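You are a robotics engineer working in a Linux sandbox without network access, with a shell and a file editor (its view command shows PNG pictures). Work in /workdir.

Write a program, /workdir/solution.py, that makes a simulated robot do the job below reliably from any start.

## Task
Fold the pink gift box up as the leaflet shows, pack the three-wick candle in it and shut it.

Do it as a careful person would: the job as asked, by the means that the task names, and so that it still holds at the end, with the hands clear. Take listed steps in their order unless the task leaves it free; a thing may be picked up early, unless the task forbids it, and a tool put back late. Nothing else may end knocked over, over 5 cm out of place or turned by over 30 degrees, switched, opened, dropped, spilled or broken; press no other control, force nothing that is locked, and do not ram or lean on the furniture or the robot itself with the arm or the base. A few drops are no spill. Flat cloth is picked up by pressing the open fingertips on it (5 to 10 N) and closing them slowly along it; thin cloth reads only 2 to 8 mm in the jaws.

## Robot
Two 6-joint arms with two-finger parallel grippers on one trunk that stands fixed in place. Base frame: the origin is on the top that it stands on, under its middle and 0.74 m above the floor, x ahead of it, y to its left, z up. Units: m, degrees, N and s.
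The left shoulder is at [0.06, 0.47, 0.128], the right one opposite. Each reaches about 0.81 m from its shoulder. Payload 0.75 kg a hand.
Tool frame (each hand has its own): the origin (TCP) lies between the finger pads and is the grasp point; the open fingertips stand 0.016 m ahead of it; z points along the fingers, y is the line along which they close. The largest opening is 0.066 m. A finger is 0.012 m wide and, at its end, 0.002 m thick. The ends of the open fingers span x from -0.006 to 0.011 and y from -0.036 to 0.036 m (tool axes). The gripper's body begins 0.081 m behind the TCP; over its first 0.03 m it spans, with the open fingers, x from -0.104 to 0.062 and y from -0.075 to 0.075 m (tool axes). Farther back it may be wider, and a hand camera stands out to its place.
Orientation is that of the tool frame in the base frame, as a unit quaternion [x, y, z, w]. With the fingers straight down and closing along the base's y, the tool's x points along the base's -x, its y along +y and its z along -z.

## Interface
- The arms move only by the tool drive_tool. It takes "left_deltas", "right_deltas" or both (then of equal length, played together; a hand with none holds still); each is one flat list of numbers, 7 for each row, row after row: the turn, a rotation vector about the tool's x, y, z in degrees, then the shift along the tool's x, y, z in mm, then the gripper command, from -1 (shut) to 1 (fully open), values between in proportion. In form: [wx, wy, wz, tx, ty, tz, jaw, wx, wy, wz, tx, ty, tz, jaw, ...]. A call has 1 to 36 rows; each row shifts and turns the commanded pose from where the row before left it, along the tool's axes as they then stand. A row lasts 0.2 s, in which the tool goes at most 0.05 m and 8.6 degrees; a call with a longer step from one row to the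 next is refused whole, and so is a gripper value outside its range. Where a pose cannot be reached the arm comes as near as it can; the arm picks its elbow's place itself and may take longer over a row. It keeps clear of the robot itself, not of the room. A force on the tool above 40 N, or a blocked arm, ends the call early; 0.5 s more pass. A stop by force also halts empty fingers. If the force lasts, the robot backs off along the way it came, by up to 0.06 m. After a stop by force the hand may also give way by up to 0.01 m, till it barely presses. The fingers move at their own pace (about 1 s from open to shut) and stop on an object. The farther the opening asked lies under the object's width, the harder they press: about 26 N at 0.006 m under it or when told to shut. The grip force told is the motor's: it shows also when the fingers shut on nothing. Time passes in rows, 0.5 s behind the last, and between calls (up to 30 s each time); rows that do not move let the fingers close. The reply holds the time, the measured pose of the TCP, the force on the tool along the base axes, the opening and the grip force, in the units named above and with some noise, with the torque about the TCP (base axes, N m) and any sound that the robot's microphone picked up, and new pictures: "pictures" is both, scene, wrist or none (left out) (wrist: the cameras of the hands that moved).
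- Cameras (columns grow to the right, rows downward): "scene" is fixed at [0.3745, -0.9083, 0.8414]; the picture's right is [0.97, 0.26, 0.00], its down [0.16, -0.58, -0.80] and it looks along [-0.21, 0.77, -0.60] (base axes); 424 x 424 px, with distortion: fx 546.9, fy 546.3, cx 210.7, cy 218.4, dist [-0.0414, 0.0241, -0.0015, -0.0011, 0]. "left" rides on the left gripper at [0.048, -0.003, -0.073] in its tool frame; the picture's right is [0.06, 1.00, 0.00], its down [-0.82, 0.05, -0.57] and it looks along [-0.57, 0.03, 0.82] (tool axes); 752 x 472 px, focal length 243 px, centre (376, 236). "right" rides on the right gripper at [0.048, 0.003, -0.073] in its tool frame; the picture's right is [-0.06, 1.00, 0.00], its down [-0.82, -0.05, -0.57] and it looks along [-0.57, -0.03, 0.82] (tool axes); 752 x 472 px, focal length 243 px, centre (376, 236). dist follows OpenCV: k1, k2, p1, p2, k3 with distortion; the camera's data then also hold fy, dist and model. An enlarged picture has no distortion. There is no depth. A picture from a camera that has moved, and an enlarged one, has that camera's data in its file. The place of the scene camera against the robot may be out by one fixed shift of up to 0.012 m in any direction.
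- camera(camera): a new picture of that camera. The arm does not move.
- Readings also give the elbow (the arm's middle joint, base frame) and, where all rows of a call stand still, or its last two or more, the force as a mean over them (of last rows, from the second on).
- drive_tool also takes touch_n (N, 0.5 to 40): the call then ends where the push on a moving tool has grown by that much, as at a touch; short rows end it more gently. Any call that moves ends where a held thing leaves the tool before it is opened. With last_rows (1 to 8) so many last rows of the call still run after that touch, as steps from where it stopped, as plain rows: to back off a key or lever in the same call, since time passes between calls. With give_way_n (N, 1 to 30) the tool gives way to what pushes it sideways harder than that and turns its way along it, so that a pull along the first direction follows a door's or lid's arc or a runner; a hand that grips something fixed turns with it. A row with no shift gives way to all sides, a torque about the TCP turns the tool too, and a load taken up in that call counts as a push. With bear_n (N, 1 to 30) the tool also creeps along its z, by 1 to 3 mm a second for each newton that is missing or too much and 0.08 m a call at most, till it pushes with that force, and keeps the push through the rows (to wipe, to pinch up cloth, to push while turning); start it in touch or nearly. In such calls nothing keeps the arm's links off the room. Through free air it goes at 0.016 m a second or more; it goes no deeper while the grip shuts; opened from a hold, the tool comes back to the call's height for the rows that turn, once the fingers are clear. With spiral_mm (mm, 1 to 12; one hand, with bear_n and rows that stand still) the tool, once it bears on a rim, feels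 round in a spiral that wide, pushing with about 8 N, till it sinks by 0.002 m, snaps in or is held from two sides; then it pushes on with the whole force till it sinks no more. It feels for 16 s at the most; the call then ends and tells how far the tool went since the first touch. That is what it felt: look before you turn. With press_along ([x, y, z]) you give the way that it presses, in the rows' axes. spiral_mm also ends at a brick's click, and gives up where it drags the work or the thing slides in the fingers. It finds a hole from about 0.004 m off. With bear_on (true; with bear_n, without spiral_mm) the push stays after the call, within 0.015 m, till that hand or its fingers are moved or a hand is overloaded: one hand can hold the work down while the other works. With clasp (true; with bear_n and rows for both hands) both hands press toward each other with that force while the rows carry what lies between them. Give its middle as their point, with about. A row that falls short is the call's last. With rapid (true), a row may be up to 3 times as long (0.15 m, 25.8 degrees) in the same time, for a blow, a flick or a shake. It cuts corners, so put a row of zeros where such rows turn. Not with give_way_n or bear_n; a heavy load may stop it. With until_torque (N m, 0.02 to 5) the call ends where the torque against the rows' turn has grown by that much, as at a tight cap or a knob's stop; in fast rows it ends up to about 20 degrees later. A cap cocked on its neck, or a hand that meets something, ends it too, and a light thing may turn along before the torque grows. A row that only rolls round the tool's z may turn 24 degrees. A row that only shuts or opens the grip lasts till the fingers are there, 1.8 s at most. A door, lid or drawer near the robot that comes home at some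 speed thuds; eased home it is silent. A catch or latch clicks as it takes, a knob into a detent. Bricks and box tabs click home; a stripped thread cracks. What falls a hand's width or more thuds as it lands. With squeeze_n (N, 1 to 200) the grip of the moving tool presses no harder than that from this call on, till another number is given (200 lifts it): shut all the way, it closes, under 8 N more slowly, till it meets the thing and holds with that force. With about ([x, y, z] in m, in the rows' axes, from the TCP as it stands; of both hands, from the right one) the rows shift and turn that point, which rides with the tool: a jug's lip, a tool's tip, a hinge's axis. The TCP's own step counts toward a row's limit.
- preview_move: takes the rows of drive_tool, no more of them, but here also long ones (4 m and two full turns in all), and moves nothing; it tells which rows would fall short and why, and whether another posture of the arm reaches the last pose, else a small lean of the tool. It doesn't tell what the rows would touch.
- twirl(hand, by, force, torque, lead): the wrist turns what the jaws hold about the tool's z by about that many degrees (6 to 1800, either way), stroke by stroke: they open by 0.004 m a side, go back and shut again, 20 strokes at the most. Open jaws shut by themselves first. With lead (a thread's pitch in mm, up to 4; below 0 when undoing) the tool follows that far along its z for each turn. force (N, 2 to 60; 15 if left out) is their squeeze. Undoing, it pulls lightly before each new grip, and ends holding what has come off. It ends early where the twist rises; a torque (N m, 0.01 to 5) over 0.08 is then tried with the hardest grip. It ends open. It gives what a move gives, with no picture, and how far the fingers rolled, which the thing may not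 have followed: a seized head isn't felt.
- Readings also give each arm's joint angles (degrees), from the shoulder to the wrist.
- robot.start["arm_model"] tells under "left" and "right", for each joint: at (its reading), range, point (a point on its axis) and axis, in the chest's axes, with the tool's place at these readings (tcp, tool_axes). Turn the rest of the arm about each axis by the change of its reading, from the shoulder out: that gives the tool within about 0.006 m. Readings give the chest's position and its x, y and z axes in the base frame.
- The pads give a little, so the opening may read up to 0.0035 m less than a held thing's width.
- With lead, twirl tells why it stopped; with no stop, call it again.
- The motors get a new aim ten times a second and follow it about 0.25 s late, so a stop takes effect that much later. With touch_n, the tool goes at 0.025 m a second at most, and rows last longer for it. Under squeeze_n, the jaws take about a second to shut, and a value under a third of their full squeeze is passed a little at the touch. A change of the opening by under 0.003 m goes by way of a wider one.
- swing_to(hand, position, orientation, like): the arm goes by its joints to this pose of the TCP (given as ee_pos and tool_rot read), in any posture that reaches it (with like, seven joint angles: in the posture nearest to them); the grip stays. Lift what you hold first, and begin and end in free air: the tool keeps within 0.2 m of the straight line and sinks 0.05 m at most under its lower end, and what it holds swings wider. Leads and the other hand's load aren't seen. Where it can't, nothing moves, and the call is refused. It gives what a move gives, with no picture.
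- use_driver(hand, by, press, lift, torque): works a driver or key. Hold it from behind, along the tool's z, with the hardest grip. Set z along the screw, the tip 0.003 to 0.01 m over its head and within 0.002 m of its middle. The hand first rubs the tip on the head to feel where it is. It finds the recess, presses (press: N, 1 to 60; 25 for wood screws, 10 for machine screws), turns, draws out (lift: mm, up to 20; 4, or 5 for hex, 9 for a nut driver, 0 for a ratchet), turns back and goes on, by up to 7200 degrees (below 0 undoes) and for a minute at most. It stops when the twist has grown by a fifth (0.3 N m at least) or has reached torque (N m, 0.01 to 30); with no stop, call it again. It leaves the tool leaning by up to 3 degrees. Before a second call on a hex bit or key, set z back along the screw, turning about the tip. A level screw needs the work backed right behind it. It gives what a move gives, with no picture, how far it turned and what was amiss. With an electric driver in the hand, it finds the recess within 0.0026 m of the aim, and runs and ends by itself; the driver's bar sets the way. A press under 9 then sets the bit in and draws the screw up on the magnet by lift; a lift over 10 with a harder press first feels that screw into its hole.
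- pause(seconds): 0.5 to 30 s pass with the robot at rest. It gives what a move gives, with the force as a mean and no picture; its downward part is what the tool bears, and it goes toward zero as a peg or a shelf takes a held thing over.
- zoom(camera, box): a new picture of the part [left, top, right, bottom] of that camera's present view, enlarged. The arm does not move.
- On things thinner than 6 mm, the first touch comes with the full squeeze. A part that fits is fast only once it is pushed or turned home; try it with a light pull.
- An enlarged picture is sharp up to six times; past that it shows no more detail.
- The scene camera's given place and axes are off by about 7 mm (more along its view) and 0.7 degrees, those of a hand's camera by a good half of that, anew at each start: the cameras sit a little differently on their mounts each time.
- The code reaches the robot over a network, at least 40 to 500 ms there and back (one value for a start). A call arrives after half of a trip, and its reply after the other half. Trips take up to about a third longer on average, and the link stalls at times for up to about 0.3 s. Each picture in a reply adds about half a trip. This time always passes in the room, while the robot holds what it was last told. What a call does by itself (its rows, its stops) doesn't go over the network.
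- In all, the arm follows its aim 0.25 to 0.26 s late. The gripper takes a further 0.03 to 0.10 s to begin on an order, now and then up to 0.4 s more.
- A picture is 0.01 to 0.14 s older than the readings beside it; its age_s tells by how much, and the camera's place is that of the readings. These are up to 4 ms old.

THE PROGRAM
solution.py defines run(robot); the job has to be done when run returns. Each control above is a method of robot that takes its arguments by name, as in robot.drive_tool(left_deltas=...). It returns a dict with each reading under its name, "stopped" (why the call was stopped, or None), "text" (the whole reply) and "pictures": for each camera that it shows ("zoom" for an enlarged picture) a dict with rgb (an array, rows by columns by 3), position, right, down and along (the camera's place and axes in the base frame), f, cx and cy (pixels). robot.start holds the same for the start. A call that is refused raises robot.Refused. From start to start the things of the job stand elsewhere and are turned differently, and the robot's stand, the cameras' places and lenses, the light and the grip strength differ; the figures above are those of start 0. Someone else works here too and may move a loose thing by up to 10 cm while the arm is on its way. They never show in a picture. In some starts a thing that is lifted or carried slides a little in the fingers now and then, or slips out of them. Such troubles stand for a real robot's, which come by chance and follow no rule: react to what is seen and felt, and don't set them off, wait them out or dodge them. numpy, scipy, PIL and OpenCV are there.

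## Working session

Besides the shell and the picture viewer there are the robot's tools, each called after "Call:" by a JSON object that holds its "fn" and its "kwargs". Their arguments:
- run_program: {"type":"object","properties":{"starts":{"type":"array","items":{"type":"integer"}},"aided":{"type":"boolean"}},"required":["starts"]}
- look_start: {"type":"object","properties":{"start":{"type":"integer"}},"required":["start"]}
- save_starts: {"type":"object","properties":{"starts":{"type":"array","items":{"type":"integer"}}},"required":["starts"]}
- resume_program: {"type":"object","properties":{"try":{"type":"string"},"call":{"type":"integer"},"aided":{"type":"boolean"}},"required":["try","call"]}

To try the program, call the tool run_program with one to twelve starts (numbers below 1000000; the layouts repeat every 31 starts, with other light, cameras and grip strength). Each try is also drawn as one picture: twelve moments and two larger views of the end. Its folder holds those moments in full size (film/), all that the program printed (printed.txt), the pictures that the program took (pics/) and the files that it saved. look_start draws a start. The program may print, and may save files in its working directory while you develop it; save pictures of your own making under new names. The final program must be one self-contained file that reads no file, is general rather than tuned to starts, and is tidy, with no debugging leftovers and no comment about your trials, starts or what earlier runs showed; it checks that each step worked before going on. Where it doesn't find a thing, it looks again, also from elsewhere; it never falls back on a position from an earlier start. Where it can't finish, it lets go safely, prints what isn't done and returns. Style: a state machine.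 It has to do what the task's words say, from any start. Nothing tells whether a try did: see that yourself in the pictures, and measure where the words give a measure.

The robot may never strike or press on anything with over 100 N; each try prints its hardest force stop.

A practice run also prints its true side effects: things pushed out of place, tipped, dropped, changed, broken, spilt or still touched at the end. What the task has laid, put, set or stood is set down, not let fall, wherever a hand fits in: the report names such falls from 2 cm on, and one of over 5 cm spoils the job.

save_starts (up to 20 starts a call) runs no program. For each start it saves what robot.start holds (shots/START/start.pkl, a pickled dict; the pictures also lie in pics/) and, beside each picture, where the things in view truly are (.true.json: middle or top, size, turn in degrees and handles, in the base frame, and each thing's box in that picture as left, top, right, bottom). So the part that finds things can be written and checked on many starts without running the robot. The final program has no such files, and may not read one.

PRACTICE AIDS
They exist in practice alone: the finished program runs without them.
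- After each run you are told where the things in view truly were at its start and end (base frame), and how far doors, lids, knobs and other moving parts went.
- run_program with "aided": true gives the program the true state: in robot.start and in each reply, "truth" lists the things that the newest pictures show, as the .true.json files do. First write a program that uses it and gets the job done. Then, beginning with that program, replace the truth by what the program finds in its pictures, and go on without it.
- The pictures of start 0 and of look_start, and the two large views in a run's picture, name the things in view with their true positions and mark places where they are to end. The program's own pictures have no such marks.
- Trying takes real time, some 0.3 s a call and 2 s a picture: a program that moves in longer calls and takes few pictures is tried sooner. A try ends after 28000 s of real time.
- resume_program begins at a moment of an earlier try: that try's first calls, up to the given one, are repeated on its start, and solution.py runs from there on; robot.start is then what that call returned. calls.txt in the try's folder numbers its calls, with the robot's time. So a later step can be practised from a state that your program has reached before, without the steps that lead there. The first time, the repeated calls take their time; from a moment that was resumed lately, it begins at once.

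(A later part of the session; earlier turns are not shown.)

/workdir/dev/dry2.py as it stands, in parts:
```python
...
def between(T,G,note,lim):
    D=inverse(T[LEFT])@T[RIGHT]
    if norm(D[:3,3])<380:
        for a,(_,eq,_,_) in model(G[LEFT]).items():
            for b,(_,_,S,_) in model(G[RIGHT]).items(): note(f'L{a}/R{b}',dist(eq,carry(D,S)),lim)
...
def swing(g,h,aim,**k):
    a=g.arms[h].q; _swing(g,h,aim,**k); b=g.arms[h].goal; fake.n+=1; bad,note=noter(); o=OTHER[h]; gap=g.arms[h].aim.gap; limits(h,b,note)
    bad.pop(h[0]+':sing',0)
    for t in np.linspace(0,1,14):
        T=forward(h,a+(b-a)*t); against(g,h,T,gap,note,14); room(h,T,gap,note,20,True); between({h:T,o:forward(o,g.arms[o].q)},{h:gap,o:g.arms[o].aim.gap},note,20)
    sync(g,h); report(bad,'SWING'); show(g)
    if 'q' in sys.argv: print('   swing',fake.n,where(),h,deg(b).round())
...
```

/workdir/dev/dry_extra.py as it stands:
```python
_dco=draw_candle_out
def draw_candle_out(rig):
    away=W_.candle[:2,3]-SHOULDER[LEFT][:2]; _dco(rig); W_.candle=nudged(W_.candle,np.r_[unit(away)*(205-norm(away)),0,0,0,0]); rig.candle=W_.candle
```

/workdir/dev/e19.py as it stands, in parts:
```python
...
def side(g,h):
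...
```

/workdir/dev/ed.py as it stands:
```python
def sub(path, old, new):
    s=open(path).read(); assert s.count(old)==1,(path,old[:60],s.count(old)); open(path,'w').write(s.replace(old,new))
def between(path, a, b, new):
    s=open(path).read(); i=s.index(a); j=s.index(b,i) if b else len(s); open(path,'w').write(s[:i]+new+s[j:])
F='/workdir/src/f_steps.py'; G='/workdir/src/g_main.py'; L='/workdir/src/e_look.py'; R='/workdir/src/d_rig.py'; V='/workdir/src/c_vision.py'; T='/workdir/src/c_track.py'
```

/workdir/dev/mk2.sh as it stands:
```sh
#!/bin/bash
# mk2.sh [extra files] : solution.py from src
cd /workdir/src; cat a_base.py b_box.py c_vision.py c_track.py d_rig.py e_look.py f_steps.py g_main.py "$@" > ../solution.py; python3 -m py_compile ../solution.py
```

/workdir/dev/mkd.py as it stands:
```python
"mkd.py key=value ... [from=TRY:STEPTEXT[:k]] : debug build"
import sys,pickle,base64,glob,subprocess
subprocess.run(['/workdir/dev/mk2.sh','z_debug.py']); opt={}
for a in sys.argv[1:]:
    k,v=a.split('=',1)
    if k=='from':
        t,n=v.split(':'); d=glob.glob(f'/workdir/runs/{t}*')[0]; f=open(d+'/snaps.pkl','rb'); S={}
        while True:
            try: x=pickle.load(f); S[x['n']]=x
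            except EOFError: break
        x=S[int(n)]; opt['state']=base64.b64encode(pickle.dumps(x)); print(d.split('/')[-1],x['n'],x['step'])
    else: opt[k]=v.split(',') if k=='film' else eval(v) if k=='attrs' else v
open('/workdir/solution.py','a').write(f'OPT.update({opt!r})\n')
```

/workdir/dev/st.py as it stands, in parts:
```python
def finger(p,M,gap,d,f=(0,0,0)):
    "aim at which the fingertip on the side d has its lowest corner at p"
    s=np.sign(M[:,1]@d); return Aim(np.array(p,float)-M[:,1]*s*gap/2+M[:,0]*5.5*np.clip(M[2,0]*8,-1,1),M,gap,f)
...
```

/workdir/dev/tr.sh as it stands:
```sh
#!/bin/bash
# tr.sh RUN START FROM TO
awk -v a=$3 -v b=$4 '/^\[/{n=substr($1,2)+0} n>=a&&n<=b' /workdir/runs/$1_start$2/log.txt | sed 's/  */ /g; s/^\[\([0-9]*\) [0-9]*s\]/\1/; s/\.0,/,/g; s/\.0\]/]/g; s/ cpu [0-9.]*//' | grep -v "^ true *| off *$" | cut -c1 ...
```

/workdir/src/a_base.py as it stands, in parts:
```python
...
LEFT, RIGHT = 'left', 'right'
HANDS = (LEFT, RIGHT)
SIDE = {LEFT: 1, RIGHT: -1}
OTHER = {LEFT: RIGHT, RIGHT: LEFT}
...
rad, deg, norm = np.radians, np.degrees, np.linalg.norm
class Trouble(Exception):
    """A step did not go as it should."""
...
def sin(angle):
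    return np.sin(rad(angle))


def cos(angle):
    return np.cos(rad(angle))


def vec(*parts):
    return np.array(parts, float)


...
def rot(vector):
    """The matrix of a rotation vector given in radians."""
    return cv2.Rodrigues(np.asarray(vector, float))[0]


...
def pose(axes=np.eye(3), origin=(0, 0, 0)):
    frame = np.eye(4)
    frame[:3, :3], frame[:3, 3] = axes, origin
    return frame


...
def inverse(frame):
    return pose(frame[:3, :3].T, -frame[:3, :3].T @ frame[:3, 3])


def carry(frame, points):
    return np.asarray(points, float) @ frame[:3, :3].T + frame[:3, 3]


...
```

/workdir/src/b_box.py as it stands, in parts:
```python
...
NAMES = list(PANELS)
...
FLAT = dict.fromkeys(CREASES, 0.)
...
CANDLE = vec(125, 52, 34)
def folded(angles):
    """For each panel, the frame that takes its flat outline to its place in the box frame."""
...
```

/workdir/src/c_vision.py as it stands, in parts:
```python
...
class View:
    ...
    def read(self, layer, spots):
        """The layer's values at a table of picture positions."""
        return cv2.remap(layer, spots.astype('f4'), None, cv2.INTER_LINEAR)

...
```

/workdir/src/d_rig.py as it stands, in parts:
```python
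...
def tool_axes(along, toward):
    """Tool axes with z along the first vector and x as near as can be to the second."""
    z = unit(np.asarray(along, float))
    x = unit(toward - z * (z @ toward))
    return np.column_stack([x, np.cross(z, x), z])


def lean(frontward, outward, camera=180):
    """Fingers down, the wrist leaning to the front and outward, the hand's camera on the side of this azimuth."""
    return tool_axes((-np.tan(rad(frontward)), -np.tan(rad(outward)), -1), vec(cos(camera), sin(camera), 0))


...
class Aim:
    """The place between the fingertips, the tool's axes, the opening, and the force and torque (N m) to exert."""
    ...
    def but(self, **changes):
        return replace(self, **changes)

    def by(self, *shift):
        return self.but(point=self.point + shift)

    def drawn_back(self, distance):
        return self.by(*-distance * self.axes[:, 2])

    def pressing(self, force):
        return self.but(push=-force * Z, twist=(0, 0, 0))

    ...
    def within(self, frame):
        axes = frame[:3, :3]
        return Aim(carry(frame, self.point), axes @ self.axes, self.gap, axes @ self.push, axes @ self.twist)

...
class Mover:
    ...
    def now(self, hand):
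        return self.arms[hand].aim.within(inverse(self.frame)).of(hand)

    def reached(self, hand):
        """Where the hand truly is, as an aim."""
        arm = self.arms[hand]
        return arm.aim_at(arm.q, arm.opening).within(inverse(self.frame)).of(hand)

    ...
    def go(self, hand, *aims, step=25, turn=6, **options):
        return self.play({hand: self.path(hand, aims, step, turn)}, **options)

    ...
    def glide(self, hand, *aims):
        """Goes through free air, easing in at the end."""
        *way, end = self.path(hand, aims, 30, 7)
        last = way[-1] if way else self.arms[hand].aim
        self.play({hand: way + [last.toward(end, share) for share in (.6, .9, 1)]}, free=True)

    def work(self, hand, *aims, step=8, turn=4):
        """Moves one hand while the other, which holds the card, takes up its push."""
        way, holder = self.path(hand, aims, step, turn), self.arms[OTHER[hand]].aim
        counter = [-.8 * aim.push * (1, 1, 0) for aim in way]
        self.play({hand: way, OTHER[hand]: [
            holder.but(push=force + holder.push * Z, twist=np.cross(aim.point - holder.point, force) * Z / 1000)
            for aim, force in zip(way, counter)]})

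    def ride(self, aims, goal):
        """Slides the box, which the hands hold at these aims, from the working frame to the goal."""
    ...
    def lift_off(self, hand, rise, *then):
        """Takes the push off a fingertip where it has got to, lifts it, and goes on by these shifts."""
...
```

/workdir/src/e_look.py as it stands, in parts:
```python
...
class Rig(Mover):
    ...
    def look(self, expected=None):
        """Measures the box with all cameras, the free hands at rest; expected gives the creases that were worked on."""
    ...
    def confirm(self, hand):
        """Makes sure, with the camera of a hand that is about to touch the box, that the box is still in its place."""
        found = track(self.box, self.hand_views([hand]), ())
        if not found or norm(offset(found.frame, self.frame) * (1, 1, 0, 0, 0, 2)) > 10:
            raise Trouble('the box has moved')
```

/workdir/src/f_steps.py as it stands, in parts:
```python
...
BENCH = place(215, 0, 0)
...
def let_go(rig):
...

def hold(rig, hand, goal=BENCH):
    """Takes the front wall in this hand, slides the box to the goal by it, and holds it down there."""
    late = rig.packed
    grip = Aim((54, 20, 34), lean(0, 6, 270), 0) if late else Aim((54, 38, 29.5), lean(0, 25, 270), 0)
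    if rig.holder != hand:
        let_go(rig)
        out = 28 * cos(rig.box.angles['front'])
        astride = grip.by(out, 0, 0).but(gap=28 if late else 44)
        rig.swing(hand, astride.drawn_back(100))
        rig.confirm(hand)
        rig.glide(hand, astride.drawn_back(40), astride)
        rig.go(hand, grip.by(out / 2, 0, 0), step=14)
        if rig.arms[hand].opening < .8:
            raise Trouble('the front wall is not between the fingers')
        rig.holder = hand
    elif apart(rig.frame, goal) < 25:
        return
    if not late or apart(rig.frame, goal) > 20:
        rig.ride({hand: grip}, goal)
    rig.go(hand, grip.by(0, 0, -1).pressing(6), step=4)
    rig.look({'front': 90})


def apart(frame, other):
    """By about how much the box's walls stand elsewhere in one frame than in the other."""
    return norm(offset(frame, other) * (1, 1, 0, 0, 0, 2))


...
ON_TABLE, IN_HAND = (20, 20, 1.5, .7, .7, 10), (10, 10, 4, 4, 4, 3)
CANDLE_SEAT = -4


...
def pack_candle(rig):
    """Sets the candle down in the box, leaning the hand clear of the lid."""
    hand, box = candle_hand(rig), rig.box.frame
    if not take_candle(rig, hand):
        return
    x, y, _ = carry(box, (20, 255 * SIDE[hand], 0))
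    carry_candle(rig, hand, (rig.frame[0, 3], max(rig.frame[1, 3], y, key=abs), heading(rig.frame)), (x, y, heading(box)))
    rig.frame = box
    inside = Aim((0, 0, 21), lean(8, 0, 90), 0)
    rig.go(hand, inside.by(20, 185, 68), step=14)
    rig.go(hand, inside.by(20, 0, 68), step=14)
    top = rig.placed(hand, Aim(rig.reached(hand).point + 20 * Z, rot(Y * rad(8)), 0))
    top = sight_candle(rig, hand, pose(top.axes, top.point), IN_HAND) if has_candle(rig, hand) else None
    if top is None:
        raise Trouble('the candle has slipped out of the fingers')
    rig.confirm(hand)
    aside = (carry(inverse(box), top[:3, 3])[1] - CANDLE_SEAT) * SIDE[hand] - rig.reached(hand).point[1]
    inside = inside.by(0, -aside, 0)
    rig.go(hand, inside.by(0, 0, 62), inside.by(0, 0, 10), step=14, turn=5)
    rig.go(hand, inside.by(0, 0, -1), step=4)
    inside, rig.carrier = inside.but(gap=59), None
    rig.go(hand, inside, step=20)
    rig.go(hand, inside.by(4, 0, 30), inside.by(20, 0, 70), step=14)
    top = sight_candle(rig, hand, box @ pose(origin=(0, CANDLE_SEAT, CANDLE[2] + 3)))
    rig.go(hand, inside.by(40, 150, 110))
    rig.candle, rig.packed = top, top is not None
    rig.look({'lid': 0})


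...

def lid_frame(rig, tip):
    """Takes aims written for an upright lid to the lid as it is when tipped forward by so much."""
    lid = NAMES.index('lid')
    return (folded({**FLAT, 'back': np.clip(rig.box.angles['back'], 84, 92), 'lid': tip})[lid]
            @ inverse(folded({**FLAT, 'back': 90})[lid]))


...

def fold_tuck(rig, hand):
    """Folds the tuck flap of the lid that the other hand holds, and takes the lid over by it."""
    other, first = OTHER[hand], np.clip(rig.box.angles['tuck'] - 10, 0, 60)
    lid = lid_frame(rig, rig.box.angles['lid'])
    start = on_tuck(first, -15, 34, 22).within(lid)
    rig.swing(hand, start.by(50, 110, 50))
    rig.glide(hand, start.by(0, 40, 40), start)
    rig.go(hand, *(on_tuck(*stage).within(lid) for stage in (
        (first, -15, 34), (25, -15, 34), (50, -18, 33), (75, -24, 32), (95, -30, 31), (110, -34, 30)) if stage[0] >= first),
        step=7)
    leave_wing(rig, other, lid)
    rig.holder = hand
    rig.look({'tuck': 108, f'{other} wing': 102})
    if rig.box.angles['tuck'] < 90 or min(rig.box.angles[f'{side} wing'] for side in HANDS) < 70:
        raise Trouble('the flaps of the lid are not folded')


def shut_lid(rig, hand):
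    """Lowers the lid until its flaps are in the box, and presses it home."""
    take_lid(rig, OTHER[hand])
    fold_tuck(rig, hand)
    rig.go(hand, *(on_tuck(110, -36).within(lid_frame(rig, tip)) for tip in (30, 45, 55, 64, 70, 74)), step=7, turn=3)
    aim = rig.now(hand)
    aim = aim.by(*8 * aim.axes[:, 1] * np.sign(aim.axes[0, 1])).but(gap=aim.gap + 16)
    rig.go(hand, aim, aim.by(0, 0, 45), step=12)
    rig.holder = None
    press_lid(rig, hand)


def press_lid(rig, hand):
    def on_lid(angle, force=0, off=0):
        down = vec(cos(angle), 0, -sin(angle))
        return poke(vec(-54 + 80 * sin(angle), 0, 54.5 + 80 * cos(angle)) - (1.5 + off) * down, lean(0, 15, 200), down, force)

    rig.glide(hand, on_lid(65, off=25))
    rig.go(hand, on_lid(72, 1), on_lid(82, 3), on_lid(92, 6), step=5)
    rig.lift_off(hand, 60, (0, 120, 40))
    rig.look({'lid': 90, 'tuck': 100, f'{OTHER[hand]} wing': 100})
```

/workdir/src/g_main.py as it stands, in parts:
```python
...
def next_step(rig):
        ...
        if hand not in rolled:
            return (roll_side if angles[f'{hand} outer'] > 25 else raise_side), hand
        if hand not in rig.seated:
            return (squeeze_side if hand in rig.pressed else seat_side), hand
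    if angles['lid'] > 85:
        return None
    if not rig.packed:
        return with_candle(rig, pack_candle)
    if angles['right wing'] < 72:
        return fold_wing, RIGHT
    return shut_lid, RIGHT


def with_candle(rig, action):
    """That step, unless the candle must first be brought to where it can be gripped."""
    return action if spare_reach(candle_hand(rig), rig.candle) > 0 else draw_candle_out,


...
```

```bash
cd /workdir && cp -r src /tmp/src_ctx10 && cat > /tmp/e.py <<'E'
exec(open('/workdir/dev/ed.py').read())
between(F,'def hold(rig','def apart(','''def hold(rig, hand, goal=BENCH):
    """Slides the box to the goal and holds it down there: by its front wall or, once it is packed, by a side."""
    late = rig.packed
    grip = Aim((22, 85, 42), lean(25, 0), 0) if late else Aim((54, 38, 29.5), lean(0, 25, 270), 0)
    if rig.holder != hand:
        let_go(rig)
        out = 0 if late else 28 * cos(rig.box.angles['front'])
        astride = grip.by(out, 0, 0).but(gap=30 if late else 44)
        rig.swing(hand, astride.drawn_back(100))
        rig.confirm(hand)
        rig.glide(hand, astride.drawn_back(40), astride)
        rig.go(hand, grip.by(out / 2, 0, 0), step=14)
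        if rig.arms[hand].opening < .8:
            raise Trouble('the wall is not between the fingers')
        rig.holder = hand
    elif apart(rig.frame, goal) < 25:
        return
    if not late or apart(rig.frame, goal) > 20:
        rig.ride({hand: grip}, goal)
    rig.go(hand, grip.by(0, 0, -1).pressing(6), step=4)
    rig.look({} if late else {'front': 90})


''')
between(F,'def lid_frame(',None,'''FLAPS = {'wing': ('left wing', (-172, 107, 1.5), 18), 'tuck': ('tuck', (-237, 25, 1.5), 45)}


def bend_flap(rig, hand, flap):
    """Pinches a flap of the lid and turns it about its crease, which is too stiff to be pushed against the loose lid."""
    hold(rig, OTHER[hand])
    panel, spot, skew = FLAPS[flap]
    crease = panel.replace(LEFT, hand)

    def pinch(angle, gap=0):
        frame = folded({**rig.box.angles, panel: angle})[NAMES.index(panel)]
        return Aim(spot, tool_axes((cos(skew), -sin(skew), 0), -Y), gap).within(frame)

    first = rig.box.angles[crease]
    astride = pinch(first, 32)
    rig.swing(hand, astride.drawn_back(90))
    rig.glide(hand, astride.drawn_back(50), astride)
    rig.go(hand, pinch(first), step=20)
    if rig.arms[hand].opening < .8:
        raise Trouble(f'the {crease} is not between the fingers')
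    rig.go(hand, *map(pinch, np.linspace(first, 108, 6)), pinch(80), pinch(58), step=8, turn=5)
    loose = pinch(54, 28)
    rig.go(hand, loose, loose.drawn_back(55), loose.drawn_back(85).by(0, 20, 10), step=14)
    rig.look({crease: 54})


def lid_frame(tip, back=90):
    """Takes aims written for an upright lid to the lid as it is when tipped forward by so much."""
    lid = NAMES.index('lid')
    return folded({**FLAT, 'back': back, 'lid': tip})[lid] @ inverse(folded({**FLAT, 'back': 90})[lid])


def on_wing(angle, reach=33, off=0):
    """One fingertip behind a wing at this angle, the other behind the lid."""
    tip = vec(-54 + reach * sin(angle) - (2 + off) * cos(angle), 77 + reach * cos(angle) + (2 + off) * sin(angle),
              np.interp(angle, (30, 120, 170), (98, 102, 112)))
    gap = np.interp(angle, (0, 90, 165), (16, 8, 1.5)) + max(0, tip[0] + 54)
    return Aim(tip - X * gap / 2, lean(0, np.interp(angle, (0, 150), (34, 54)), 270), gap)


def fold_wing(rig, hand):
    """Rolls a bent wing over until it nearly lies on the lid, so that it springs back to a right angle."""
    hold(rig, OTHER[hand])
    angles = rig.box.angles
    lid, first = lid_frame(angles['lid'], angles['back']), np.clip(angles[f'{hand} wing'] - 10, 0, 90)
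    start = on_wing(first, 33, 18).within(lid)
    rig.swing(hand, start.by(50, 80, 55))
    rig.glide(hand, start.by(0, 50, 20), start)
    rig.work(hand, *(on_wing(angle).within(lid).but(push=2 * vec(cos(angle), -sin(angle), 0))
                     for angle in (first, 60, 78, 96, 115) if angle >= first),
             *(on_wing(*stage).within(lid) for stage in ((135, 34), (152, 38), (165, 45))))
    rig.go(hand, *(on_wing(*stage).within(lid) for stage in ((150, 36), (130, 36), (100, 38), (90, 38, 14))), step=10)
    rig.go(hand, on_wing(90, 38, 40).within(lid).by(0, 10, 25), on_wing(90, 38, 60).within(lid).by(60, 20, 40))
    rig.look({f'{hand} wing': 90})


def astride_lid(turn):
    """The hand's axes, turned forward by so much from along an upright lid, and the way to its front finger."""
    return rot(Y * rad(turn)) @ lean(0, 18, 90), vec(cos(turn), 0, -sin(turn))


def on_tuck(angle, off=0):
    """One fingertip on the tuck flap of an upright lid, the other behind the lid."""
    reach, turn, spare = (np.interp(angle, (40, 85, 110), values) for values in ((34, 32, 30), (-5, -26, -36), (14, 10, 0)))
    tip = vec(-54 + reach * sin(angle) - (1.5 + off) * cos(angle), 8, 159.2 + reach * cos(angle) + (1.5 + off) * sin(angle))
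    axes, across = astride_lid(turn)
    gap = max(0, tip[0] + 55.5) / across[0] + spare
    return Aim(tip - across * gap / 2, axes, gap)


def on_lid(tip, force=0):
    """The back fingertip on the lid, which is tipped by so much, and the other one well ahead of the box."""
    axes, across = astride_lid(np.interp(tip, (74, 92), (-36, -62)))
    return Aim(vec(-55.5, 8, 128.5) + 30 * across, axes, 60).within(lid_frame(tip)).pressing(force)


def shut_lid(rig, hand):
    """Folds the tuck flap in under the lid, lowers the lid until its flaps are in the box, and presses it home."""
    let_go(rig)
    tip, first = rig.box.angles['lid'], np.clip(rig.box.angles['tuck'] - 8, 30, 64)
    start = on_tuck(first, 16).within(lid_frame(tip, rig.box.angles['back']))
    rig.swing(hand, start.by(50, 60, 60))
    rig.confirm(hand)
    rig.glide(hand, start.by(0, 0, 25), start)
    rig.go(hand, on_tuck(first).within(lid_frame(tip, rig.box.angles['back'])),
           *(on_tuck(angle).within(lid_frame(min(tip + more, 60))) for angle, more in ((68, 4), (82, 10), (96, 16), (110, 24))),
           step=7)
    rig.go(hand, *(on_tuck(110).within(lid_frame(each)) for each in (38, 50, 60, 68, 74) if each > min(tip + 24, 60)),
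           step=7, turn=3)
    press_home(rig, hand)


def press_home(rig, hand):
    rig.go(hand, on_lid(76, 1), on_lid(84, 3), on_lid(92, 6), step=5)
    rig.lift_off(hand, 70, (20, 100, 30))
    rig.look({'lid': 90, 'tuck': 92, 'back': 90})


def press_lid(rig, hand):
    """Presses a lid home whose flaps are in the box."""
    let_go(rig)
    rig.swing(hand, on_lid(74).by(20, 40, 90))
    rig.confirm(hand)
    rig.glide(hand, on_lid(74).by(0, 0, 20))
    press_home(rig, hand)


''')
between(G,"    if angles['right wing'] < 72:","def with_candle",'''    if angles['lid'] > 62:
        return press_lid, RIGHT
    for hand in HANDS:
        if angles[f'{hand} wing'] < 35:
            return bend_flap, hand, 'wing'
        if angles[f'{hand} wing'] < 78:
            return fold_wing, hand
    if angles['tuck'] < 35:
        return bend_flap, RIGHT, 'tuck'
    return shut_lid, RIGHT


''')
E
python3 /tmp/e.py; dev/mk2.sh; python3 dev/dry2.py 29 s q 2>&1 | awk '/pack_candle/{f=1} f' | sed 's/array//g; s/  */ /g' | grep -v "look\|rest" | cut -c1-170 | tail -75
```

```text
 play 219 pack_candle:1472>carry_candle:1402 ('left', ([-51., -13., 117., 0., 76., 39.]))
 play 220 pack_candle:1475 ('left', ([-55., 4., 110., -7., 71., 38.]))
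 play 221 pack_candle:1476 ('left', ([-67., 35., 63., -7., 86., 24.]))
#222 move pack_candle:1484 l:rail/lid=-1 l:rail/tuck=2
 play 222 pack_candle:1484 ('left', ([-69., 36., 71., -8., 76., 23.]))
#223 move pack_candle:1485 l:rail/lid=-1 l:rail/tuck=6
 play 223 pack_candle:1485 ('left', ([-69., 37., 72., -8., 74., 23.]))
#224 move pack_candle:1487 l:rail/lid=-0 l:f+/front=4 l:rail/tuck=10
 play 224 pack_candle:1487 ('left', ([-69., 37., 72., -8., 74., 23.]))
 play 225 pack_candle:1488 ('left', ([-67., 35., 61., -7., 87., 24.]))
 play 226 pack_candle:1490 ('left', ([-56., 9., 94., -7., 81., 36.]))
 swing 227 pack_candle:1492 left [-41. -18. 126. -28. 54. 62.]
-- bend_flap left wing t 655
 swing 228 bend_flap:1502>hold:1109 right [51. 29. 67. 19. 99. 51.]
#229 move bend_flap:1502>hold:1111 r:f+/candle=3
 play 229 bend_flap:1502>hold:1111 ('right', ([55., 29., 85., 20., 81., 49.]))
#230 move bend_flap:1502>hold:1112 r:f+/candle=6
 play 230 bend_flap:1502>hold:1112 ('right', ([55., 29., 85., 20., 81., 49.]))
 play 231 bend_flap:1502>hold:1120 ('right', ([55., 29., 85., 20., 81., 49.]))
 swing 232 bend_flap:1512 left [ -75. -16. 111. -1. 67. -164.]
 play 233 bend_flap:1513 ('left', ([ -75., -7., 119., -1., 50., -164.]))
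 play 234 bend_flap:1514 ('left', ([ -75., -7., 119., -1., 50., -164.]))
 play 235 bend_flap:1517 ('left', ([-64., 6., 102., -15., 69., -91.]))
 play 236 bend_flap:1519 ('left', ([-60., -3., 95., -15., 85., -94.]))
 swing 237 bend_flap:1520 left [-41. -18. 126. -28. 54. 62.]
-- fold_wing left t 694
 swing 238 fold_wing:1543 left [ -46. -29. 139. -37. 43. -113.]
 play 239 fold_wing:1544 ('left', ([ -69., -14., 140., -33., 19., -129.]))
#240 move fold_wing:1545 l:cam/tuck=8
 play 240 fold_wing:1545 ('left', ([ -71., -2., 133., -106., 14., -59.])) ('right', ([55., 29., 85., 20., 81., 49.]))
 play 241 fold_wing:1548 ('left', ([-66., -10., 139., -64., 16., -97.]))
 play 242 fold_wing:1549 ('left', ([-44., -20., 138., -54., 37., -95.]))
 swing 243 fold_wing:1550 left [-41. -18. 126. -28. 54. 62.]
-- bend_flap right wing t 713
#244 move bend_flap:1502>hold:1106>let_go:1097 r:f+/candle=3
 play 244 bend_flap:1502>hold:1106>let_go:1097 ('right', ([ 44., 26., 72., 17., 100., 44.]))
 swing 245 bend_flap:1502>hold:1106>let_go:1098 right [ 41. -18. 126. 28. 54. -62.]
 swing 246 bend_flap:1502>hold:1109 left [-51. 29. 67. -19. 99. -51.]
 play 247 bend_flap:1502>hold:1111 ('left', ([-55., 29., 85., -20., 81., -49.]))
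 play 248 bend_flap:1502>hold:1112 ('left', ([-55., 29., 85., -20., 81., -49.]))
 play 249 bend_flap:1502>hold:1120 ('left', ([-55., 29., 85., -20., 81., -49.]))
 swing 250 bend_flap:1512 right [ 75. -16. 111. 1. 67. 164.]
 play 251 bend_flap:1513 ('right', ([ 75., -7., 119., 1., 50., 164.]))
 play 252 bend_flap:1514 ('right', ([ 75., -7., 119., 1., 50., 164.]))
 play 253 bend_flap:1517 ('right', ([ 64., 6., 102., 15., 69., 91.]))
 play 254 bend_flap:1519 ('right', ([60., -3., 95., 15., 85., 94.]))
 swing 255 bend_flap:1520 right [ 41. -18. 126. 28. 54. -62.]
-- fold_wing right t 758
 swing 256 fold_wing:1543 right [ 46. -29. 139. 37. 43. 113.]
 play 257 fold_wing:1544 ('right', ([ 69., -14., 140., 33., 19., 129.]))
#258 move fold_wing:1545 r:cam/tuck=8
 play 258 fold_wing:1545 ('right', ([ 71., -2., 133., 106., 14., 59.])) ('left', ([-55., 29., 85., -20., 81., -49.]))
 play 259 fold_wing:1548 ('right', ([ 66., -10., 139., 64., 16., 97.]))
 play 260 fold_wing:1549 ('right', ([ 44., -20., 138., 54., 37., 95.]))
 swing 261 fold_wing:1550 right [ 41. -18. 126. 28. 54. -62.]
-- bend_flap right tuck t 778
 swing 262 bend_flap:1512 right [ 72. -23. 119. 15. 41. 153.]
 play 263 bend_flap:1513 ('right', ([ 75., -8., 118., 17., 27., 151.]))
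 play 264 bend_flap:1514 ('right', ([ 75., -8., 118., 17., 27., 151.]))
 play 265 bend_flap:1517 ('right', ([ 51., 10., 110., 74., 68., 128.]))
 play 266 bend_flap:1519 ('right', ([ 38., 0., 111., 65., 80., 130.]))
 swing 267 bend_flap:1520 right [ 41. -18. 126. 28. 54. -62.]
-- shut_lid right t 802
 play 268 shut_lid:1575>let_go:1097 ('left', ([-44., 26., 72., -17., 100., -44.]))
 swing 269 shut_lid:1575>let_go:1098 left [-41. -18. 126. -28. 54. 62.]
 swing 270 shut_lid:1578 right [ 75. -1. 86. -6. 74. -17.]
 play 271 shut_lid:1580 ('right', ([ 84., 8., 86., -10., 67., -6.]))
 play 272 shut_lid:1581 ('right', ([ 75., 13., 93., -8., 54., -13.]))
 play 273 shut_lid:1584 ('right', ([ 52., 37., 74., 41., 81., -43.]))
 play 274 shut_lid:1586>press_home:1590 ('right', ([ 53., 36., 77., 36., 74., -45.]))
 play 275 shut_lid:1586>press_home:1591 ('right', ([ 53., 35., 76., 36., 75., -44.]))
 play 276 shut_lid:1586>press_home:1591 ('right', ([ 43., 18., 86., 33., 86., -48.]))
 swing 277 shut_lid:1586>press_home:1592 right [ 41. -18. 126. 28. 54. -62.]
The candle is packed and the box is shut.
calls 277 time 837
```

```bash
cd /workdir && python3 dev/mkd.py truth=1 from=070_start29:325 steps=9; grep -n "" runs/070_start29/calls.txt | sed -n 375,381p | cut -c1-120; head -c 600 runs/072_start29/printed.txt; ls runs/072_start29
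```

```text
070_start29 325 fold_wing right
calls.txt
film
film.png
log.txt
pics
printed.txt
rec.pkl
snaps.pkl
solution.py
```

```bash
cd /workdir && wc -l runs/07[0-2]_start29/calls.txt; head -3 runs/072_start29/calls.txt | cut -c1-150; sed -n 323,328p runs/072_start29/calls.txt | cut -c1-120; ls runs/070_start29/pics | head -5;  ls runs/070_start29/pics | tail -3; head -3 runs/070_start29/log.txt | cut -c1-100; cat dev/data.py
```

```text
  357 runs/070_start29/calls.txt
  422 runs/071_start29/calls.txt
  349 runs/072_start29/calls.txt
 1128 total
1 2.4 s swing_to
2 4.8 s swing_to
3 5.8 s drive_tool
323 683.4 s swing_to
324 684.9 s drive_tool
325 683.9 s zoom
326 687.8 s swing_to
327 688.7 s drive_tool
328 691.2 s drive_tool
326_zoom.json
326_zoom.png
339_left.json
339_left.png
339_right.json
407_right.png
408_zoom.json
408_zoom.png
[277 0s] == roll_side left
[279 592s]      . roll_side:1250   | l g50 e[1,0,1] F[3,1,4]
[280 599s]      . roll_side:1252 Lfear=89 Lout=89 Linn=24 Ltop=98 Lbear=89  | l g44 e[4,4,-1] F[-8,1
"records of a run with their pictures resolved"
import glob,json,pickle,numpy as np,cv2,os
def recs(d):
    f=open(d+'/rec.pkl','rb')
    while True:
        try: yield pickle.load(f)
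        except Exception: return
def load(d):
    files={c:sorted(glob.glob(f'{d}/pics/*_{c}.json'),key=lambda p:int(os.path.basename(p).split('_')[0])) for c in('left','right','zoom')}
    at={c:0 for c in files}; out=[]; known={}
    for r in recs(d):
        if r['kind']=='move': continue
        r['files']=[]; r['dir']=d
        for name,cam,slack,f,c in r['views']:
            k=name.split('_')[1]
            while name not in known:
                p=files[k][at[k]]; at[k]+=1; j=json.load(open(p)); j=j.get('camera',j) if not 'position' in j else j
                if os.path.basename(p).startswith('000'): continue
                if (abs(j['f']-f)<.01 and abs(j['cx']-c[0])<.01 and abs(j['cy']-c[1])<.01) if k=='zoom' else (np.linalg.norm(np.array(j['position'])*1000-cam[:3,3])<40 and np.dot(j['along'],cam[:3,2])>.985 and np.dot(j['right'],cam[:3,0])>.985): known[name]=p[:-4]+'png'
            r['files'].append(known[name])
        out.append(r)
    return out
def views(r,View):
    return [View(dict(rgb=cv2.imread(p)[...,::-1],f=f,cx=c[0],cy=c[1]),cam.copy(),tuple(slack)) for p,(_,cam,slack,f,c) in zip(r['files'],r['views'])]
```

Call:
{"fn": "resume_program", "kwargs": {"try": "070_start29", "call": 325, "aided": true}}

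```text
start 29: the program ran to its end; ended at 937 s after 106 calls; force stops 1, the hardest at 50 N; side effects: gift mailer flap is still touched; gift mailer right side is still touched; gift mailer right inner is still touched; gift mailer front is still touched; gift mailer left side is still touched; picture: runs/073_start29/film.png
truly, at the start (base frame, m): pink gift box middle [0.222, -0.014, 0.002], turned 89.0 degrees; three-wick candle middle [0.108, 0.269, 0.017], turned 28.0 degrees; pink gift box inside top [0.218, -0.014, 0.003], turned 89.0 degrees; pink gift box left front ear middle [0.3, -0.123, 0.002], turned to -0.0 degrees (shut 90.0, open 0.0); pink gift box front wall middle [0.302, -0.014, 0.002], turned to 0.0 degrees (shut 90.0, open 0.0); pink gift box left outer wall middle [0.22, -0.129, 0.002], turned to -0.0 degrees (shut 90.0, open 0.0); pink gift box left wall top middle [0.22, -0.158, 0.002], turned to 0.0 degrees (shut 90.0, open 0.0); pink gift box right front ear middle [0.302, 0.094, 0.002], turned to -0.0 degrees (shut 90.0, open 0.0); pink gift box left inner wall middle [0.22, -0.188, 0.002], turned to 0.0 degrees (shut 90.0, open 0.0); pink gift box left back ear middle [0.141, -0.121, 0.002], turned to 0.0 degrees (shut 90.0, open 0.0); pink gift box right outer wall middle [0.223, 0.101, 0.002], turned to -0.0 degrees (shut 90.0, open 0.0); pink gift box back wall middle [0.141, -0.013, 0.002], turned to -0.0 degrees (shut 90.0, open 0.0); pink gift box right inner wall middle [0.223, 0.161, 0.002], turned to 0.0 degrees (shut 90.0, open 0.0); pink gift box right wall top middle [0.223, 0.131, 0.002], turned to 0.0 degrees (shut 90.0, open 0.0); pink gift box right back ear middle [0.143, 0.096, 0.002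], turned to 0.0 degrees (shut 90.0, open 0.0); pink gift box left lid wing middle [0.06, -0.108, 0.002], turned to 0.0 degrees (shut 90.0, open 0.0)
truly, at the end (base frame, m): pink gift box middle [0.21, -0.004, 0.015], turned 85.0 degrees; three-wick candle middle [0.215, -0.011, 0.034], turned 85.0 degrees; pink gift box right front ear middle [0.252, 0.079, 0.033], turned to 89.5 degrees (shut 90.0, open 0.0); pink gift box right wall top middle [0.225, 0.083, 0.064], turned to 94.6 degrees (shut 90.0, open 0.0); pink gift box right outer wall middle [0.222, 0.085, 0.038], turned to 89.6 degrees (shut 90.0, open 0.0); pink gift box right inner wall middle [0.221, 0.079, 0.038], turned to 85.9 degrees (shut 90.0, open 0.0); pink gift box tuck flap middle [0.258, -0.003, 0.143], turned to 66.7 degrees (shut 90.0, open 0.0); pink gift box right lid wing middle [0.222, 0.077, 0.097], turned to 87.0 degrees (shut 90.0, open 0.0); pink gift box right back ear middle [0.191, 0.085, 0.041], turned to 89.5 degrees (shut 90.0, open 0.0); pink gift box left lid wing middle [0.208, -0.077, 0.104], turned to 91.2 degrees (shut 90.0, open 0.0); pink gift box lid middle [0.2, 0.001, 0.113], turned to 36.8 degrees (shut 90.0, open 0.0); pink gift box front wall middle [0.268, -0.008, 0.034], turned to 89.6 degrees (shut 90.0, open 0.0); pink gift box left wall top middle [0.21, -0.086, 0.072], turned to 87.8 degrees (shut 90.0, open 0.0); pink gift box left inner wall middle [0.207, -0.084, 0.046], turned to 91.4 degrees (shut 90.0, open 0.0); pink gift box left outer wall middle [0.206, -0.091, 0.045], turned to 90.0 degrees (shut 90.0, open 0.0); pink gift box back wall middle [0.161, 0.002, 0.049], turned to 89.3 degrees (shut 90.0, open 0.0)
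truly, parts that move: pink gift box left front ear turns from 90 (shut) to 0 (open) degrees: -0 at the start, -0 to 89.8 on the way, 89.5 at the end; pink gift box front wall turns from 90 (shut) to 0 (open) degrees: 0 at the start, 0 to 89.6 on the way, 89.6 at the end; pink gift box left outer wall turns from 90 (shut) to 0 (open) degrees: -0 at the start, -0 to 90.4 on the way, 90 at the end; pink gift box left wall top turns from 90 (shut) to 0 (open) degrees: 0 at the start, 0 to 89.2 on the way, 87.8 at the end; pink gift box right front ear turns from 90 (shut) to 0 (open) degrees: -0 at the start, -0 to 89.8 on the way, 89.5 at the end; pink gift box left inner wall turns from 90 (shut) to 0 (open) degrees: 0 at the start, 0 to 91.5 on the way, 91.4 at the end; pink gift box left back ear turns from 90 (shut) to 0 (open) degrees: 0 at the start, 0 to 89.8 on the way, 89.4 at the end; pink gift box right outer wall turns from 90 (shut) to 0 (open) degrees: -0 at the start, -0 to 90.4 on the way, 89.6 at the end
```

```bash
cd /workdir && dev/tr.sh 073 29 325 500 150 | grep -v "hold:\|let_go" | sed 's/track [0-9] prior [^g]*//' 
```

```text
325 == bend_flap left wing
327 got [216.3, -3.7, -0.1] true [223, -6, -1] 
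 true Rfear=89 fro=86 Rout=89 Rtop=89 Lfear=89 Rinn=90 Rbear=89 Lout=89 bac=86 Linn=92 Ltop=87 Lbear=89 | off 
332 got [216.6, -11.2, -0.8] true [224, -10, -1] 
334 . bend_flap:1513 | l g32 e[1,-1,0] F[0,-2,6]
335 . bend_flap:1514 | l g2 e[0,0,-3] F[0,-3,7]
336 . bend_flap:1517 Lwin=63 | l g2 e[0,-2,-3] F[5,-14,1]
337 . bend_flap:1517 Lwin=58 | l g2 e[-1,0,-3] F[6,-14,0]
338 . bend_flap:1519 Lwin=51 | l g28 e[-1,-1,-1] F[-1,0,-7]
340 . bend_flap:1520 | l g66 e[0,-1,-3] F[6,-6,1] | r g8 e[-1,2,-4] F[-3,0,12]
341 got [216.9, -11, -0.7] true [224, -10, -1] 
 true Lwin=51 | off 
341 == fold_wing left
343 . fold_wing:1544 | l g19 e[1,1,0] F[-2,10,0]
344 . fold_wing:1545 lid=2 Lwin=164 | l g16 e[1,1,-2] F[-3,9,2] | r g9 e[0,3,-4] F[-4,-3,9]
345 . fold_wing:1548 lid=-0 Lwin=87 | l g45 e[0,1,0] F[2,-11,-3]
346 . fold_wing:1549 | l g45 e[-1,0,-1] F[-8,6,-3]
348 . fold_wing:1550 | l g66 e[-2,2,-5] F[-1,3,-5] | r g9 e[0,3,-4] F[-3,-1,11]
349 got [215.9, -11.7, 0.6] true [223, -11, 0] 
 true Lwin=87 | off 
349 == bend_flap right wing
353 got [215.8, -9.7, 0.1] true [223, -9, 0] 
358 got [215.2, -11.4, 0.3] true [222, -10, 0] 
360 . bend_flap:1513 | r g32 e[-2,0,2] F[1,1,6]
361 . bend_flap:1514 lid=-2 | r g2 e[-2,-1,0] F[2,0,6]
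362 . bend_flap:1517 Rwin=61 | r g2 e[2,-3,2] F[7,12,5]
363 . bend_flap:1517 Rwin=57 | r g2 e[1,-1,1] F[6,11,3]
364 . bend_flap:1519 Rwin=51 | r g28 e[2,-1,-1] F[0,1,-6]
366 . bend_flap:1520 | l g8 e[-2,1,-8] F[0,-5,10] | r g66 e[0,0,-3] F[4,2,-3]
367 got [215.8, -11.6, 0.7] true [223, -10, 0] 
 true Rwin=51 | off 
367 == fold_wing right
369 . fold_wing:1544 | r g19 e[-1,0,3] F[-3,-9,0]
370 . fold_wing:1545 Rwin=164 | l g8 e[-1,1,-8] F[-2,-1,9] | r g15 e[0,0,-1] F[-3,-11,0]
371 . fold_wing:1548 Rwin=88 | r g46 e[1,1,0] F[4,10,-4]
372 . fold_wing:1549 | r g46 e[1,3,0] F[-8,-5,-2]
374 . fold_wing:1550 | l g8 e[-1,2,-8] F[-2,-2,10] | r g66 e[-1,2,-1] F[-1,-1,-4]
375 got [215, -10.8, -0.1] true [222, -9, -1] 
 true Rwin=88 | off 
375 == bend_flap right tuck
377 . bend_flap:1513 | r g32 e[0,-1,1] F[-2,-9,-2]
378 . bend_flap:1514 | r g2 e[-1,-3,1] F[-2,-8,2]
379 . bend_flap:1517 bac=84 Rwin=77 lid=3 tuc=62 box[219, -10, -1] | r g2 e[1,-1,-1] F[9,10,0]
380 . bend_flap:1517 tuc=58 | r g2 e[0,-1,1] F[8,12,0]
381 . bend_flap:1519 tuc=49 | r g28 e[-1,0,-4] F[1,2,-7]
383 . bend_flap:1520 | l g8 e[-4,0,-8] F[-2,-4,10] | r g66 e[1,1,-4] F[4,4,-6]
384 got [212.3, -12.1, -0.4] true [219, -10, -1] 
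 true bac=84 Rwin=77 lid=2 tuc=49 | off 
384 == fold_wing right
386 . fold_wing:1544 | r g33 e[0,0,1] F[-3,-9,1]
387 . fold_wing:1545 Rwin=163 box[220, -8, -1] | l g8 e[-3,2,-8] F[-6,4,7] | r g15 e[0,0,-1] F[-2,-11,2]
388 . fold_wing:1548 Rwin=91 | r g45 e[0,0,1] F[3,11,-3]
389 . fold_wing:1549 | r g45 e[0,0,1] F[-8,-6,-3]
391 . fold_wing:1550 | l g8 e[-2,2,-8] F[-5,1,7] | r g66 e[-1,2,-3] F[-2,0,-6]
392 got [213.1, -10.2, -0.7] true [220, -8, -1] 
 true Rwin=91 lid=-0 | off 
392 == shut_lid right
396 . shut_lid:1579 | r g66 e[0,0,-3] F[-2,-7,-7]
396 got [212.8, -6.7, -0.3] true [221, -8, -1] 
397 . shut_lid:1580 | r g23 e[-2,-3,-1] F[0,4,6]
398 . shut_lid:1581 bac=89 lid=26 tuc=96 | r g38 e[3,0,4] F[1,2,9]
399 . shut_lid:1584 lid=67 box[219, -9, -1] | r g39 e[5,-3,15] F[-8,-14,14]
400 STOP go stopped in row 9 (right hand): the force on the tool passed its limit at 50 N (the readings are from after the stop); th
400 . press_home:1590 fro=83 bac=83 lid=73 tuc=54 | r g66 e[-6,-4,32] F[-4,-3,-1]
401 STOP go stopped in row 2 (right hand): the held thing left the tool; the commanded pose is now the measured one
401 . press_home:1591 lid=63 box[227, -8, 1] | r g60 e[1,-2,4] F[5,5,4]
402 . press_home:1591 lid=40 box[242, -7, 5] | r g60 e[1,-1,0] F[11,9,1]
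404 . press_home:1592 | l g66 e[-2,0,-8] F[3,-2,-2] | r g66 e[1,0,-3] F[7,5,-1]
405 got None true [242, -7, 5] 
 true fro=83 lid=40 tuc=54 | off None
406 . press_home:1592 | l g66 e[-1,0,-7] F[2,-2,-3] | r g66 e[1,0,-3] F[7,5,-1]
407 got [234.6, -7.7, 5.3] true [242, -7, 5] 
407 == shut_lid right
409 . shut_lid:1579 | r g66 e[2,1,-3] F[-10,-10,-9]
409 got [234.3, -4.7, 5.6] true [242, -7, 5] 
410 . shut_lid:1580 | r g27 e[1,1,-4] F[10,11,5]
411 . shut_lid:1581 lid=75 tuc=67 box[229, -8, 3] | r g38 e[2,2,-4] F[11,13,2]
412 . shut_lid:1584 lid=82 tuc=64 | r g37 e[4,1,4] F[-10,-13,4]
413 . press_home:1590 lid=101 tuc=-45 | r g62 e[2,2,-6] F[10,15,16]
414 . press_home:1591 lid=96 tuc=-6 | r g60 e[0,1,-9] F[-1,-1,-6]
415 . press_home:1591 lid=57 tuc=-4 box[235, -10, 1] | r g60 e[1,1,-9] F[14,12,0]
417 . press_home:1592 | l g66 e[0,0,-4] F[2,-1,-1] | r g66 e[1,1,-2] F[5,6,0]
418 got [228, -10.3, 2.1] true [235, -10, 1] 
 true lid=57 tuc=-4 | off 
418 == bend_flap right tuck
420 got [231.7, -11.1, 2.1] true [235, -10, 1] 
425 got [223.7, -9, 3.9] true [231, -8, 3] 
427 . bend_flap:1513 | r g32 e[-1,0,-3] F[-1,-1,4]
428 . bend_flap:1514 tuc=-5 | r g2 e[-2,-1,-3] F[0,-3,4]
429 STOP go stopped in row 24 (right hand): the arm was blocked (forearm on something outside); the commanded pose is now the measur
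429 . bend_flap:1517 fro=89 Linn=86 Ltop=95 lid=35 tuc=68 box[221, 1, -4] | r g8 e[-8,-2,20] F[4,4,0]
430 STOP play stopped in row 3 (right hand): the arm was blocked (forearm on something outside); the commanded pose is now the measure
430 . bend_flap:1517 box[215, -2, -5] | r g8 e[-10,-1,24] F[-6,-5,2]
431 STOP play stopped in row 4 (right hand): the arm was blocked (forearm on something outside); the commanded pose is now the measure
431 . bend_flap:1517 box[211, -4, -5] | r g8 e[-12,-1,27] F[1,2,0]
431 PRINT bend_flap right tuck - stopped in row 4 (right hand): the arm was blocked (forearm on something outside); the commanded pose is now the meas
431 == recover
431 PRINT The candle is packed and the box is shut.
431 finished Rfear=90 fro=90 Rout=90 Rtop=88 Lfear=90 Rinn=91 Rbear=89 Lout=90 bac=84 Linn=86 Ltop=95 Lbear=90 Rwin=91 lid=37 Lwin=87 tuc=67
```

```bash
cd /workdir && cat > /tmp/e.py <<'E'
exec(open('/workdir/dev/ed.py').read())
sub(F,"(-237, 25, 1.5), 45)","(-237, 10, 1.5), 43)")
sub(F,"CANDLE_SEAT = -4\n","")
sub(F,"aside = (carry(inverse(box), top[:3, 3])[1] - CANDLE_SEAT) * SIDE[hand]","aside = carry(inverse(box), top[:3, 3])[1] * SIDE[hand]")
sub(F,"pose(origin=(0, CANDLE_SEAT, CANDLE[2] + 3))","pose(origin=(0, 0, CANDLE[2] + 3))")
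sub(F,"    return Aim(tip - across * gap / 2, axes, gap)\n\n\ndef on_lid","    return Aim(tip - across * gap / 2, axes, gap, -Z * np.interp(angle, (55, 100), (0, 4)))\n\n\ndef on_lid")
between(F,'def shut_lid(','def press_home(','''def fold_tuck(rig, hand):
    """Folds the tuck flap in under the lid, which tips as it does so, and holds it; gives the angle to aim at for that."""
    let_go(rig)
    angles = rig.box.angles
    lid, first = lid_frame(angles['lid'], angles['back']), np.clip(angles['tuck'] - 8, 30, 64)
    start = on_tuck(first, 16).within(lid).pressing(0)
    rig.swing(hand, start.by(50, 60, 60))
    rig.confirm(hand)
    rig.glide(hand, start.by(0, 0, 25), start)
    tip, fold = angles['lid'] + 24, TUCK_IN
    rig.go(hand, on_tuck(first).within(lid),
           *(on_tuck(angle).within(lid_frame(tip - less)) for angle, less in ((68, 20), (82, 14), (96, 8))), step=7)
    rig.holder = hand
    for _ in range(3):
        rig.go(hand, on_tuck(fold).within(lid_frame(tip)), step=5)
        rig.look({'lid': tip, 'tuck': TUCK_IN - 3, 'back': 89})
        if min(rig.box.angles[f'{side} wing'] for side in HANDS) < 75:
            break
        if rig.box.angles['tuck'] > TUCK_IN - 5:
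            return fold
        fold += min(TUCK_IN - rig.box.angles['tuck'], 10)
    raise Trouble('the flaps of the lid are not folded in')


def shut_lid(rig, hand):
    """Lowers the lid until its flaps are in the box, and presses it home."""
    fold = fold_tuck(rig, hand)
    rig.holder = None
    for more in (0, 7, 14):
        rig.go(hand, *(on_tuck(fold + more).within(lid_frame(tip)) for tip in (50, 60, 68, 74)), step=7, turn=3)
        if rig.reached(hand).point[2] < rig.now(hand).point[2] + 8:
            return press_home(rig, hand)
        rig.go(hand, on_tuck(fold + more).within(lid_frame(50)), step=7, turn=3)
    raise Trouble('the flaps of the lid do not go into the box')


''')
sub(F,"FLAPS = {","TUCK_IN = 112\nFLAPS = {")
E
python3 /tmp/e.py; dev/mk2.sh; python3 dev/dry2.py 29 s 2>&1 | awk '/pack_candle/{f=1} f' | cut -c1-170 | tail -22; python3 dev/mkd.py truth=1 from=073_start29:375 steps=4
```

```text
-- pack_candle t 607
#222 move pack_candle:1483 l:rail/lid=-1 l:rail/tuck=2
#223 move pack_candle:1484 l:rail/lid=-1 l:rail/tuck=6
#224 move pack_candle:1486 l:rail/lid=-0 l:f+/front=4 l:rail/tuck=10
-- bend_flap left wing t 655
#229 move bend_flap:1502>hold:1111 r:f+/candle=7
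-- fold_wing left t 694
#240 move fold_wing:1545 l:cam/tuck=8
-- bend_flap right wing t 713
#244 move bend_flap:1502>hold:1106>let_go:1097 r:f+/candle=7
#247 move bend_flap:1502>hold:1111 l:f-/candle=7
-- fold_wing right t 758
#258 move fold_wing:1545 r:cam/tuck=8
-- bend_flap right tuck t 778
-- shut_lid right t 802
#268 move shut_lid:1599>fold_tuck:1575>let_go:1097 l:f-/candle=7
#273 move shut_lid:1599>fold_tuck:1587 r:cam/tuck=8
The candle is packed and the box is shut.
calls 278 time 841
073_start29 375 bend_flap right tuck
```

Call:
{"fn": "resume_program", "kwargs": {"try": "073_start29", "call": 375, "aided": true}}

```text
start 29: the program ran to its end; ended at 909 s after 48 calls; force stops 1, the hardest at 43 N; side effects: none; picture: runs/074_start29/film.png
truly, at the start (base frame, m): pink gift box middle [0.222, -0.014, 0.002], turned 89.0 degrees; three-wick candle middle [0.108, 0.269, 0.017], turned 28.0 degrees; pink gift box inside top [0.218, -0.014, 0.003], turned 89.0 degrees; pink gift box left front ear middle [0.3, -0.123, 0.002], turned to -0.0 degrees (shut 90.0, open 0.0); pink gift box front wall middle [0.302, -0.014, 0.002], turned to 0.0 degrees (shut 90.0, open 0.0); pink gift box left outer wall middle [0.22, -0.129, 0.002], turned to -0.0 degrees (shut 90.0, open 0.0); pink gift box left wall top middle [0.22, -0.158, 0.002], turned to 0.0 degrees (shut 90.0, open 0.0); pink gift box right front ear middle [0.302, 0.094, 0.002], turned to -0.0 degrees (shut 90.0, open 0.0); pink gift box left inner wall middle [0.22, -0.188, 0.002], turned to 0.0 degrees (shut 90.0, open 0.0); pink gift box left back ear middle [0.141, -0.121, 0.002], turned to 0.0 degrees (shut 90.0, open 0.0); pink gift box right outer wall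 middle [0.223, 0.101, 0.002], turned to -0.0 degrees (shut 90.0, open 0.0); pink gift box back wall middle [0.141, -0.013, 0.002], turned to -0.0 degrees (shut 90.0, open 0.0); pink gift box right inner wall middle [0.223, 0.161, 0.002], turned to 0.0 degrees (shut 90.0, open 0.0); pink gift box right wall top middle [0.223, 0.131, 0.002], turned to 0.0 degrees (shut 90.0, open 0.0); pink gift box right back ear middle [0.143, 0.096, 0.002], turned to 0.0 degrees (shut 90.0, open 0.0); pink gift box left lid wing middle [0.06, -0.108, 0.002], turned to 0.0 degrees (shut 90.0, open 0.0)
truly, at the end (base frame, m): pink gift box middle [0.276, -0.012, 0.001], turned 91.0 degrees; three-wick candle middle [0.269, -0.017, 0.02], turned 89.0 degrees; pink gift box left lid wing middle [0.266, -0.091, 0.093], turned to 84.7 degrees (shut 90.0, open 0.0); pink gift box left wall top middle [0.278, -0.097, 0.055], turned to 88.3 degrees (shut 90.0, open 0.0); pink gift box right lid wing middle [0.264, 0.066, 0.093], turned to 87.2 degrees (shut 90.0, open 0.0); pink gift box left outer wall middle [0.278, -0.101, 0.028], turned to 89.4 degrees (shut 90.0, open 0.0); pink gift box right wall top middle [0.275, 0.073, 0.055], turned to 87.2 degrees (shut 90.0, open 0.0); pink gift box left back ear middle [0.248, -0.098, 0.026], turned to 89.5 degrees (shut 90.0, open 0.0); pink gift box left inner wall middle [0.278, -0.094, 0.029], turned to 90.9 degrees (shut 90.0, open 0.0); pink gift box left front ear middle [0.311, -0.097, 0.029], turned to 89.5 degrees (shut 90.0, open 0.0); pink gift box right outer wall middle [0.275, 0.076, 0.028], turned to 89.4 degrees (shut 90.0, open 0.0); pink gift box right front ear middle [0.308, 0.073, 0.029], turned to 89.4 degrees (shut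 90.0, open 0.0); pink gift box tuck flap middle [0.294, -0.012, 0.144], turned to 71.8 degrees (shut 90.0, open 0.0); pink gift box lid middle [0.247, -0.013, 0.101], turned to 25.5 degrees (shut 90.0, open 0.0); pink gift box back wall middle [0.223, -0.013, 0.028], turned to 91.4 degrees (shut 90.0, open 0.0); pink gift box front wall middle [0.333, -0.011, 0.027], turned to 83.5 degrees (shut 90.0, open 0.0)
truly, parts that move: pink gift box left front ear turns from 90 (shut) to 0 (open) degrees: -0 at the start, -0 to 89.8 on the way, 89.5 at the end; pink gift box front wall turns from 90 (shut) to 0 (open) degrees: 0 at the start, 0 to 86.1 on the way, 83.5 at the end; pink gift box left outer wall turns from 90 (shut) to 0 (open) degrees: -0 at the start, -0 to 90.4 on the way, 89.4 at the end; pink gift box left wall top turns from 90 (shut) to 0 (open) degrees: 0 at the start, 0 to 89.2 on the way, 88.3 at the end; pink gift box right front ear turns from 90 (shut) to 0 (open) degrees: -0 at the start, -0 to 89.7 on the way, 89.4 at the end; pink gift box left inner wall turns from 90 (shut) to 0 (open) degrees: 0 at the start, 0 to 91.5 on the way, 90.9 at the end; pink gift box left back ear turns from 90 (shut) to 0 (open) degrees: 0 at the start, 0 to 89.8 on the way, 89.5 at the end; pink gift box right outer wall turns from 90 (shut) to 0 (open) degrees: -0 at the start, -0 to 90.3 on the way, 89.4 at the end
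```

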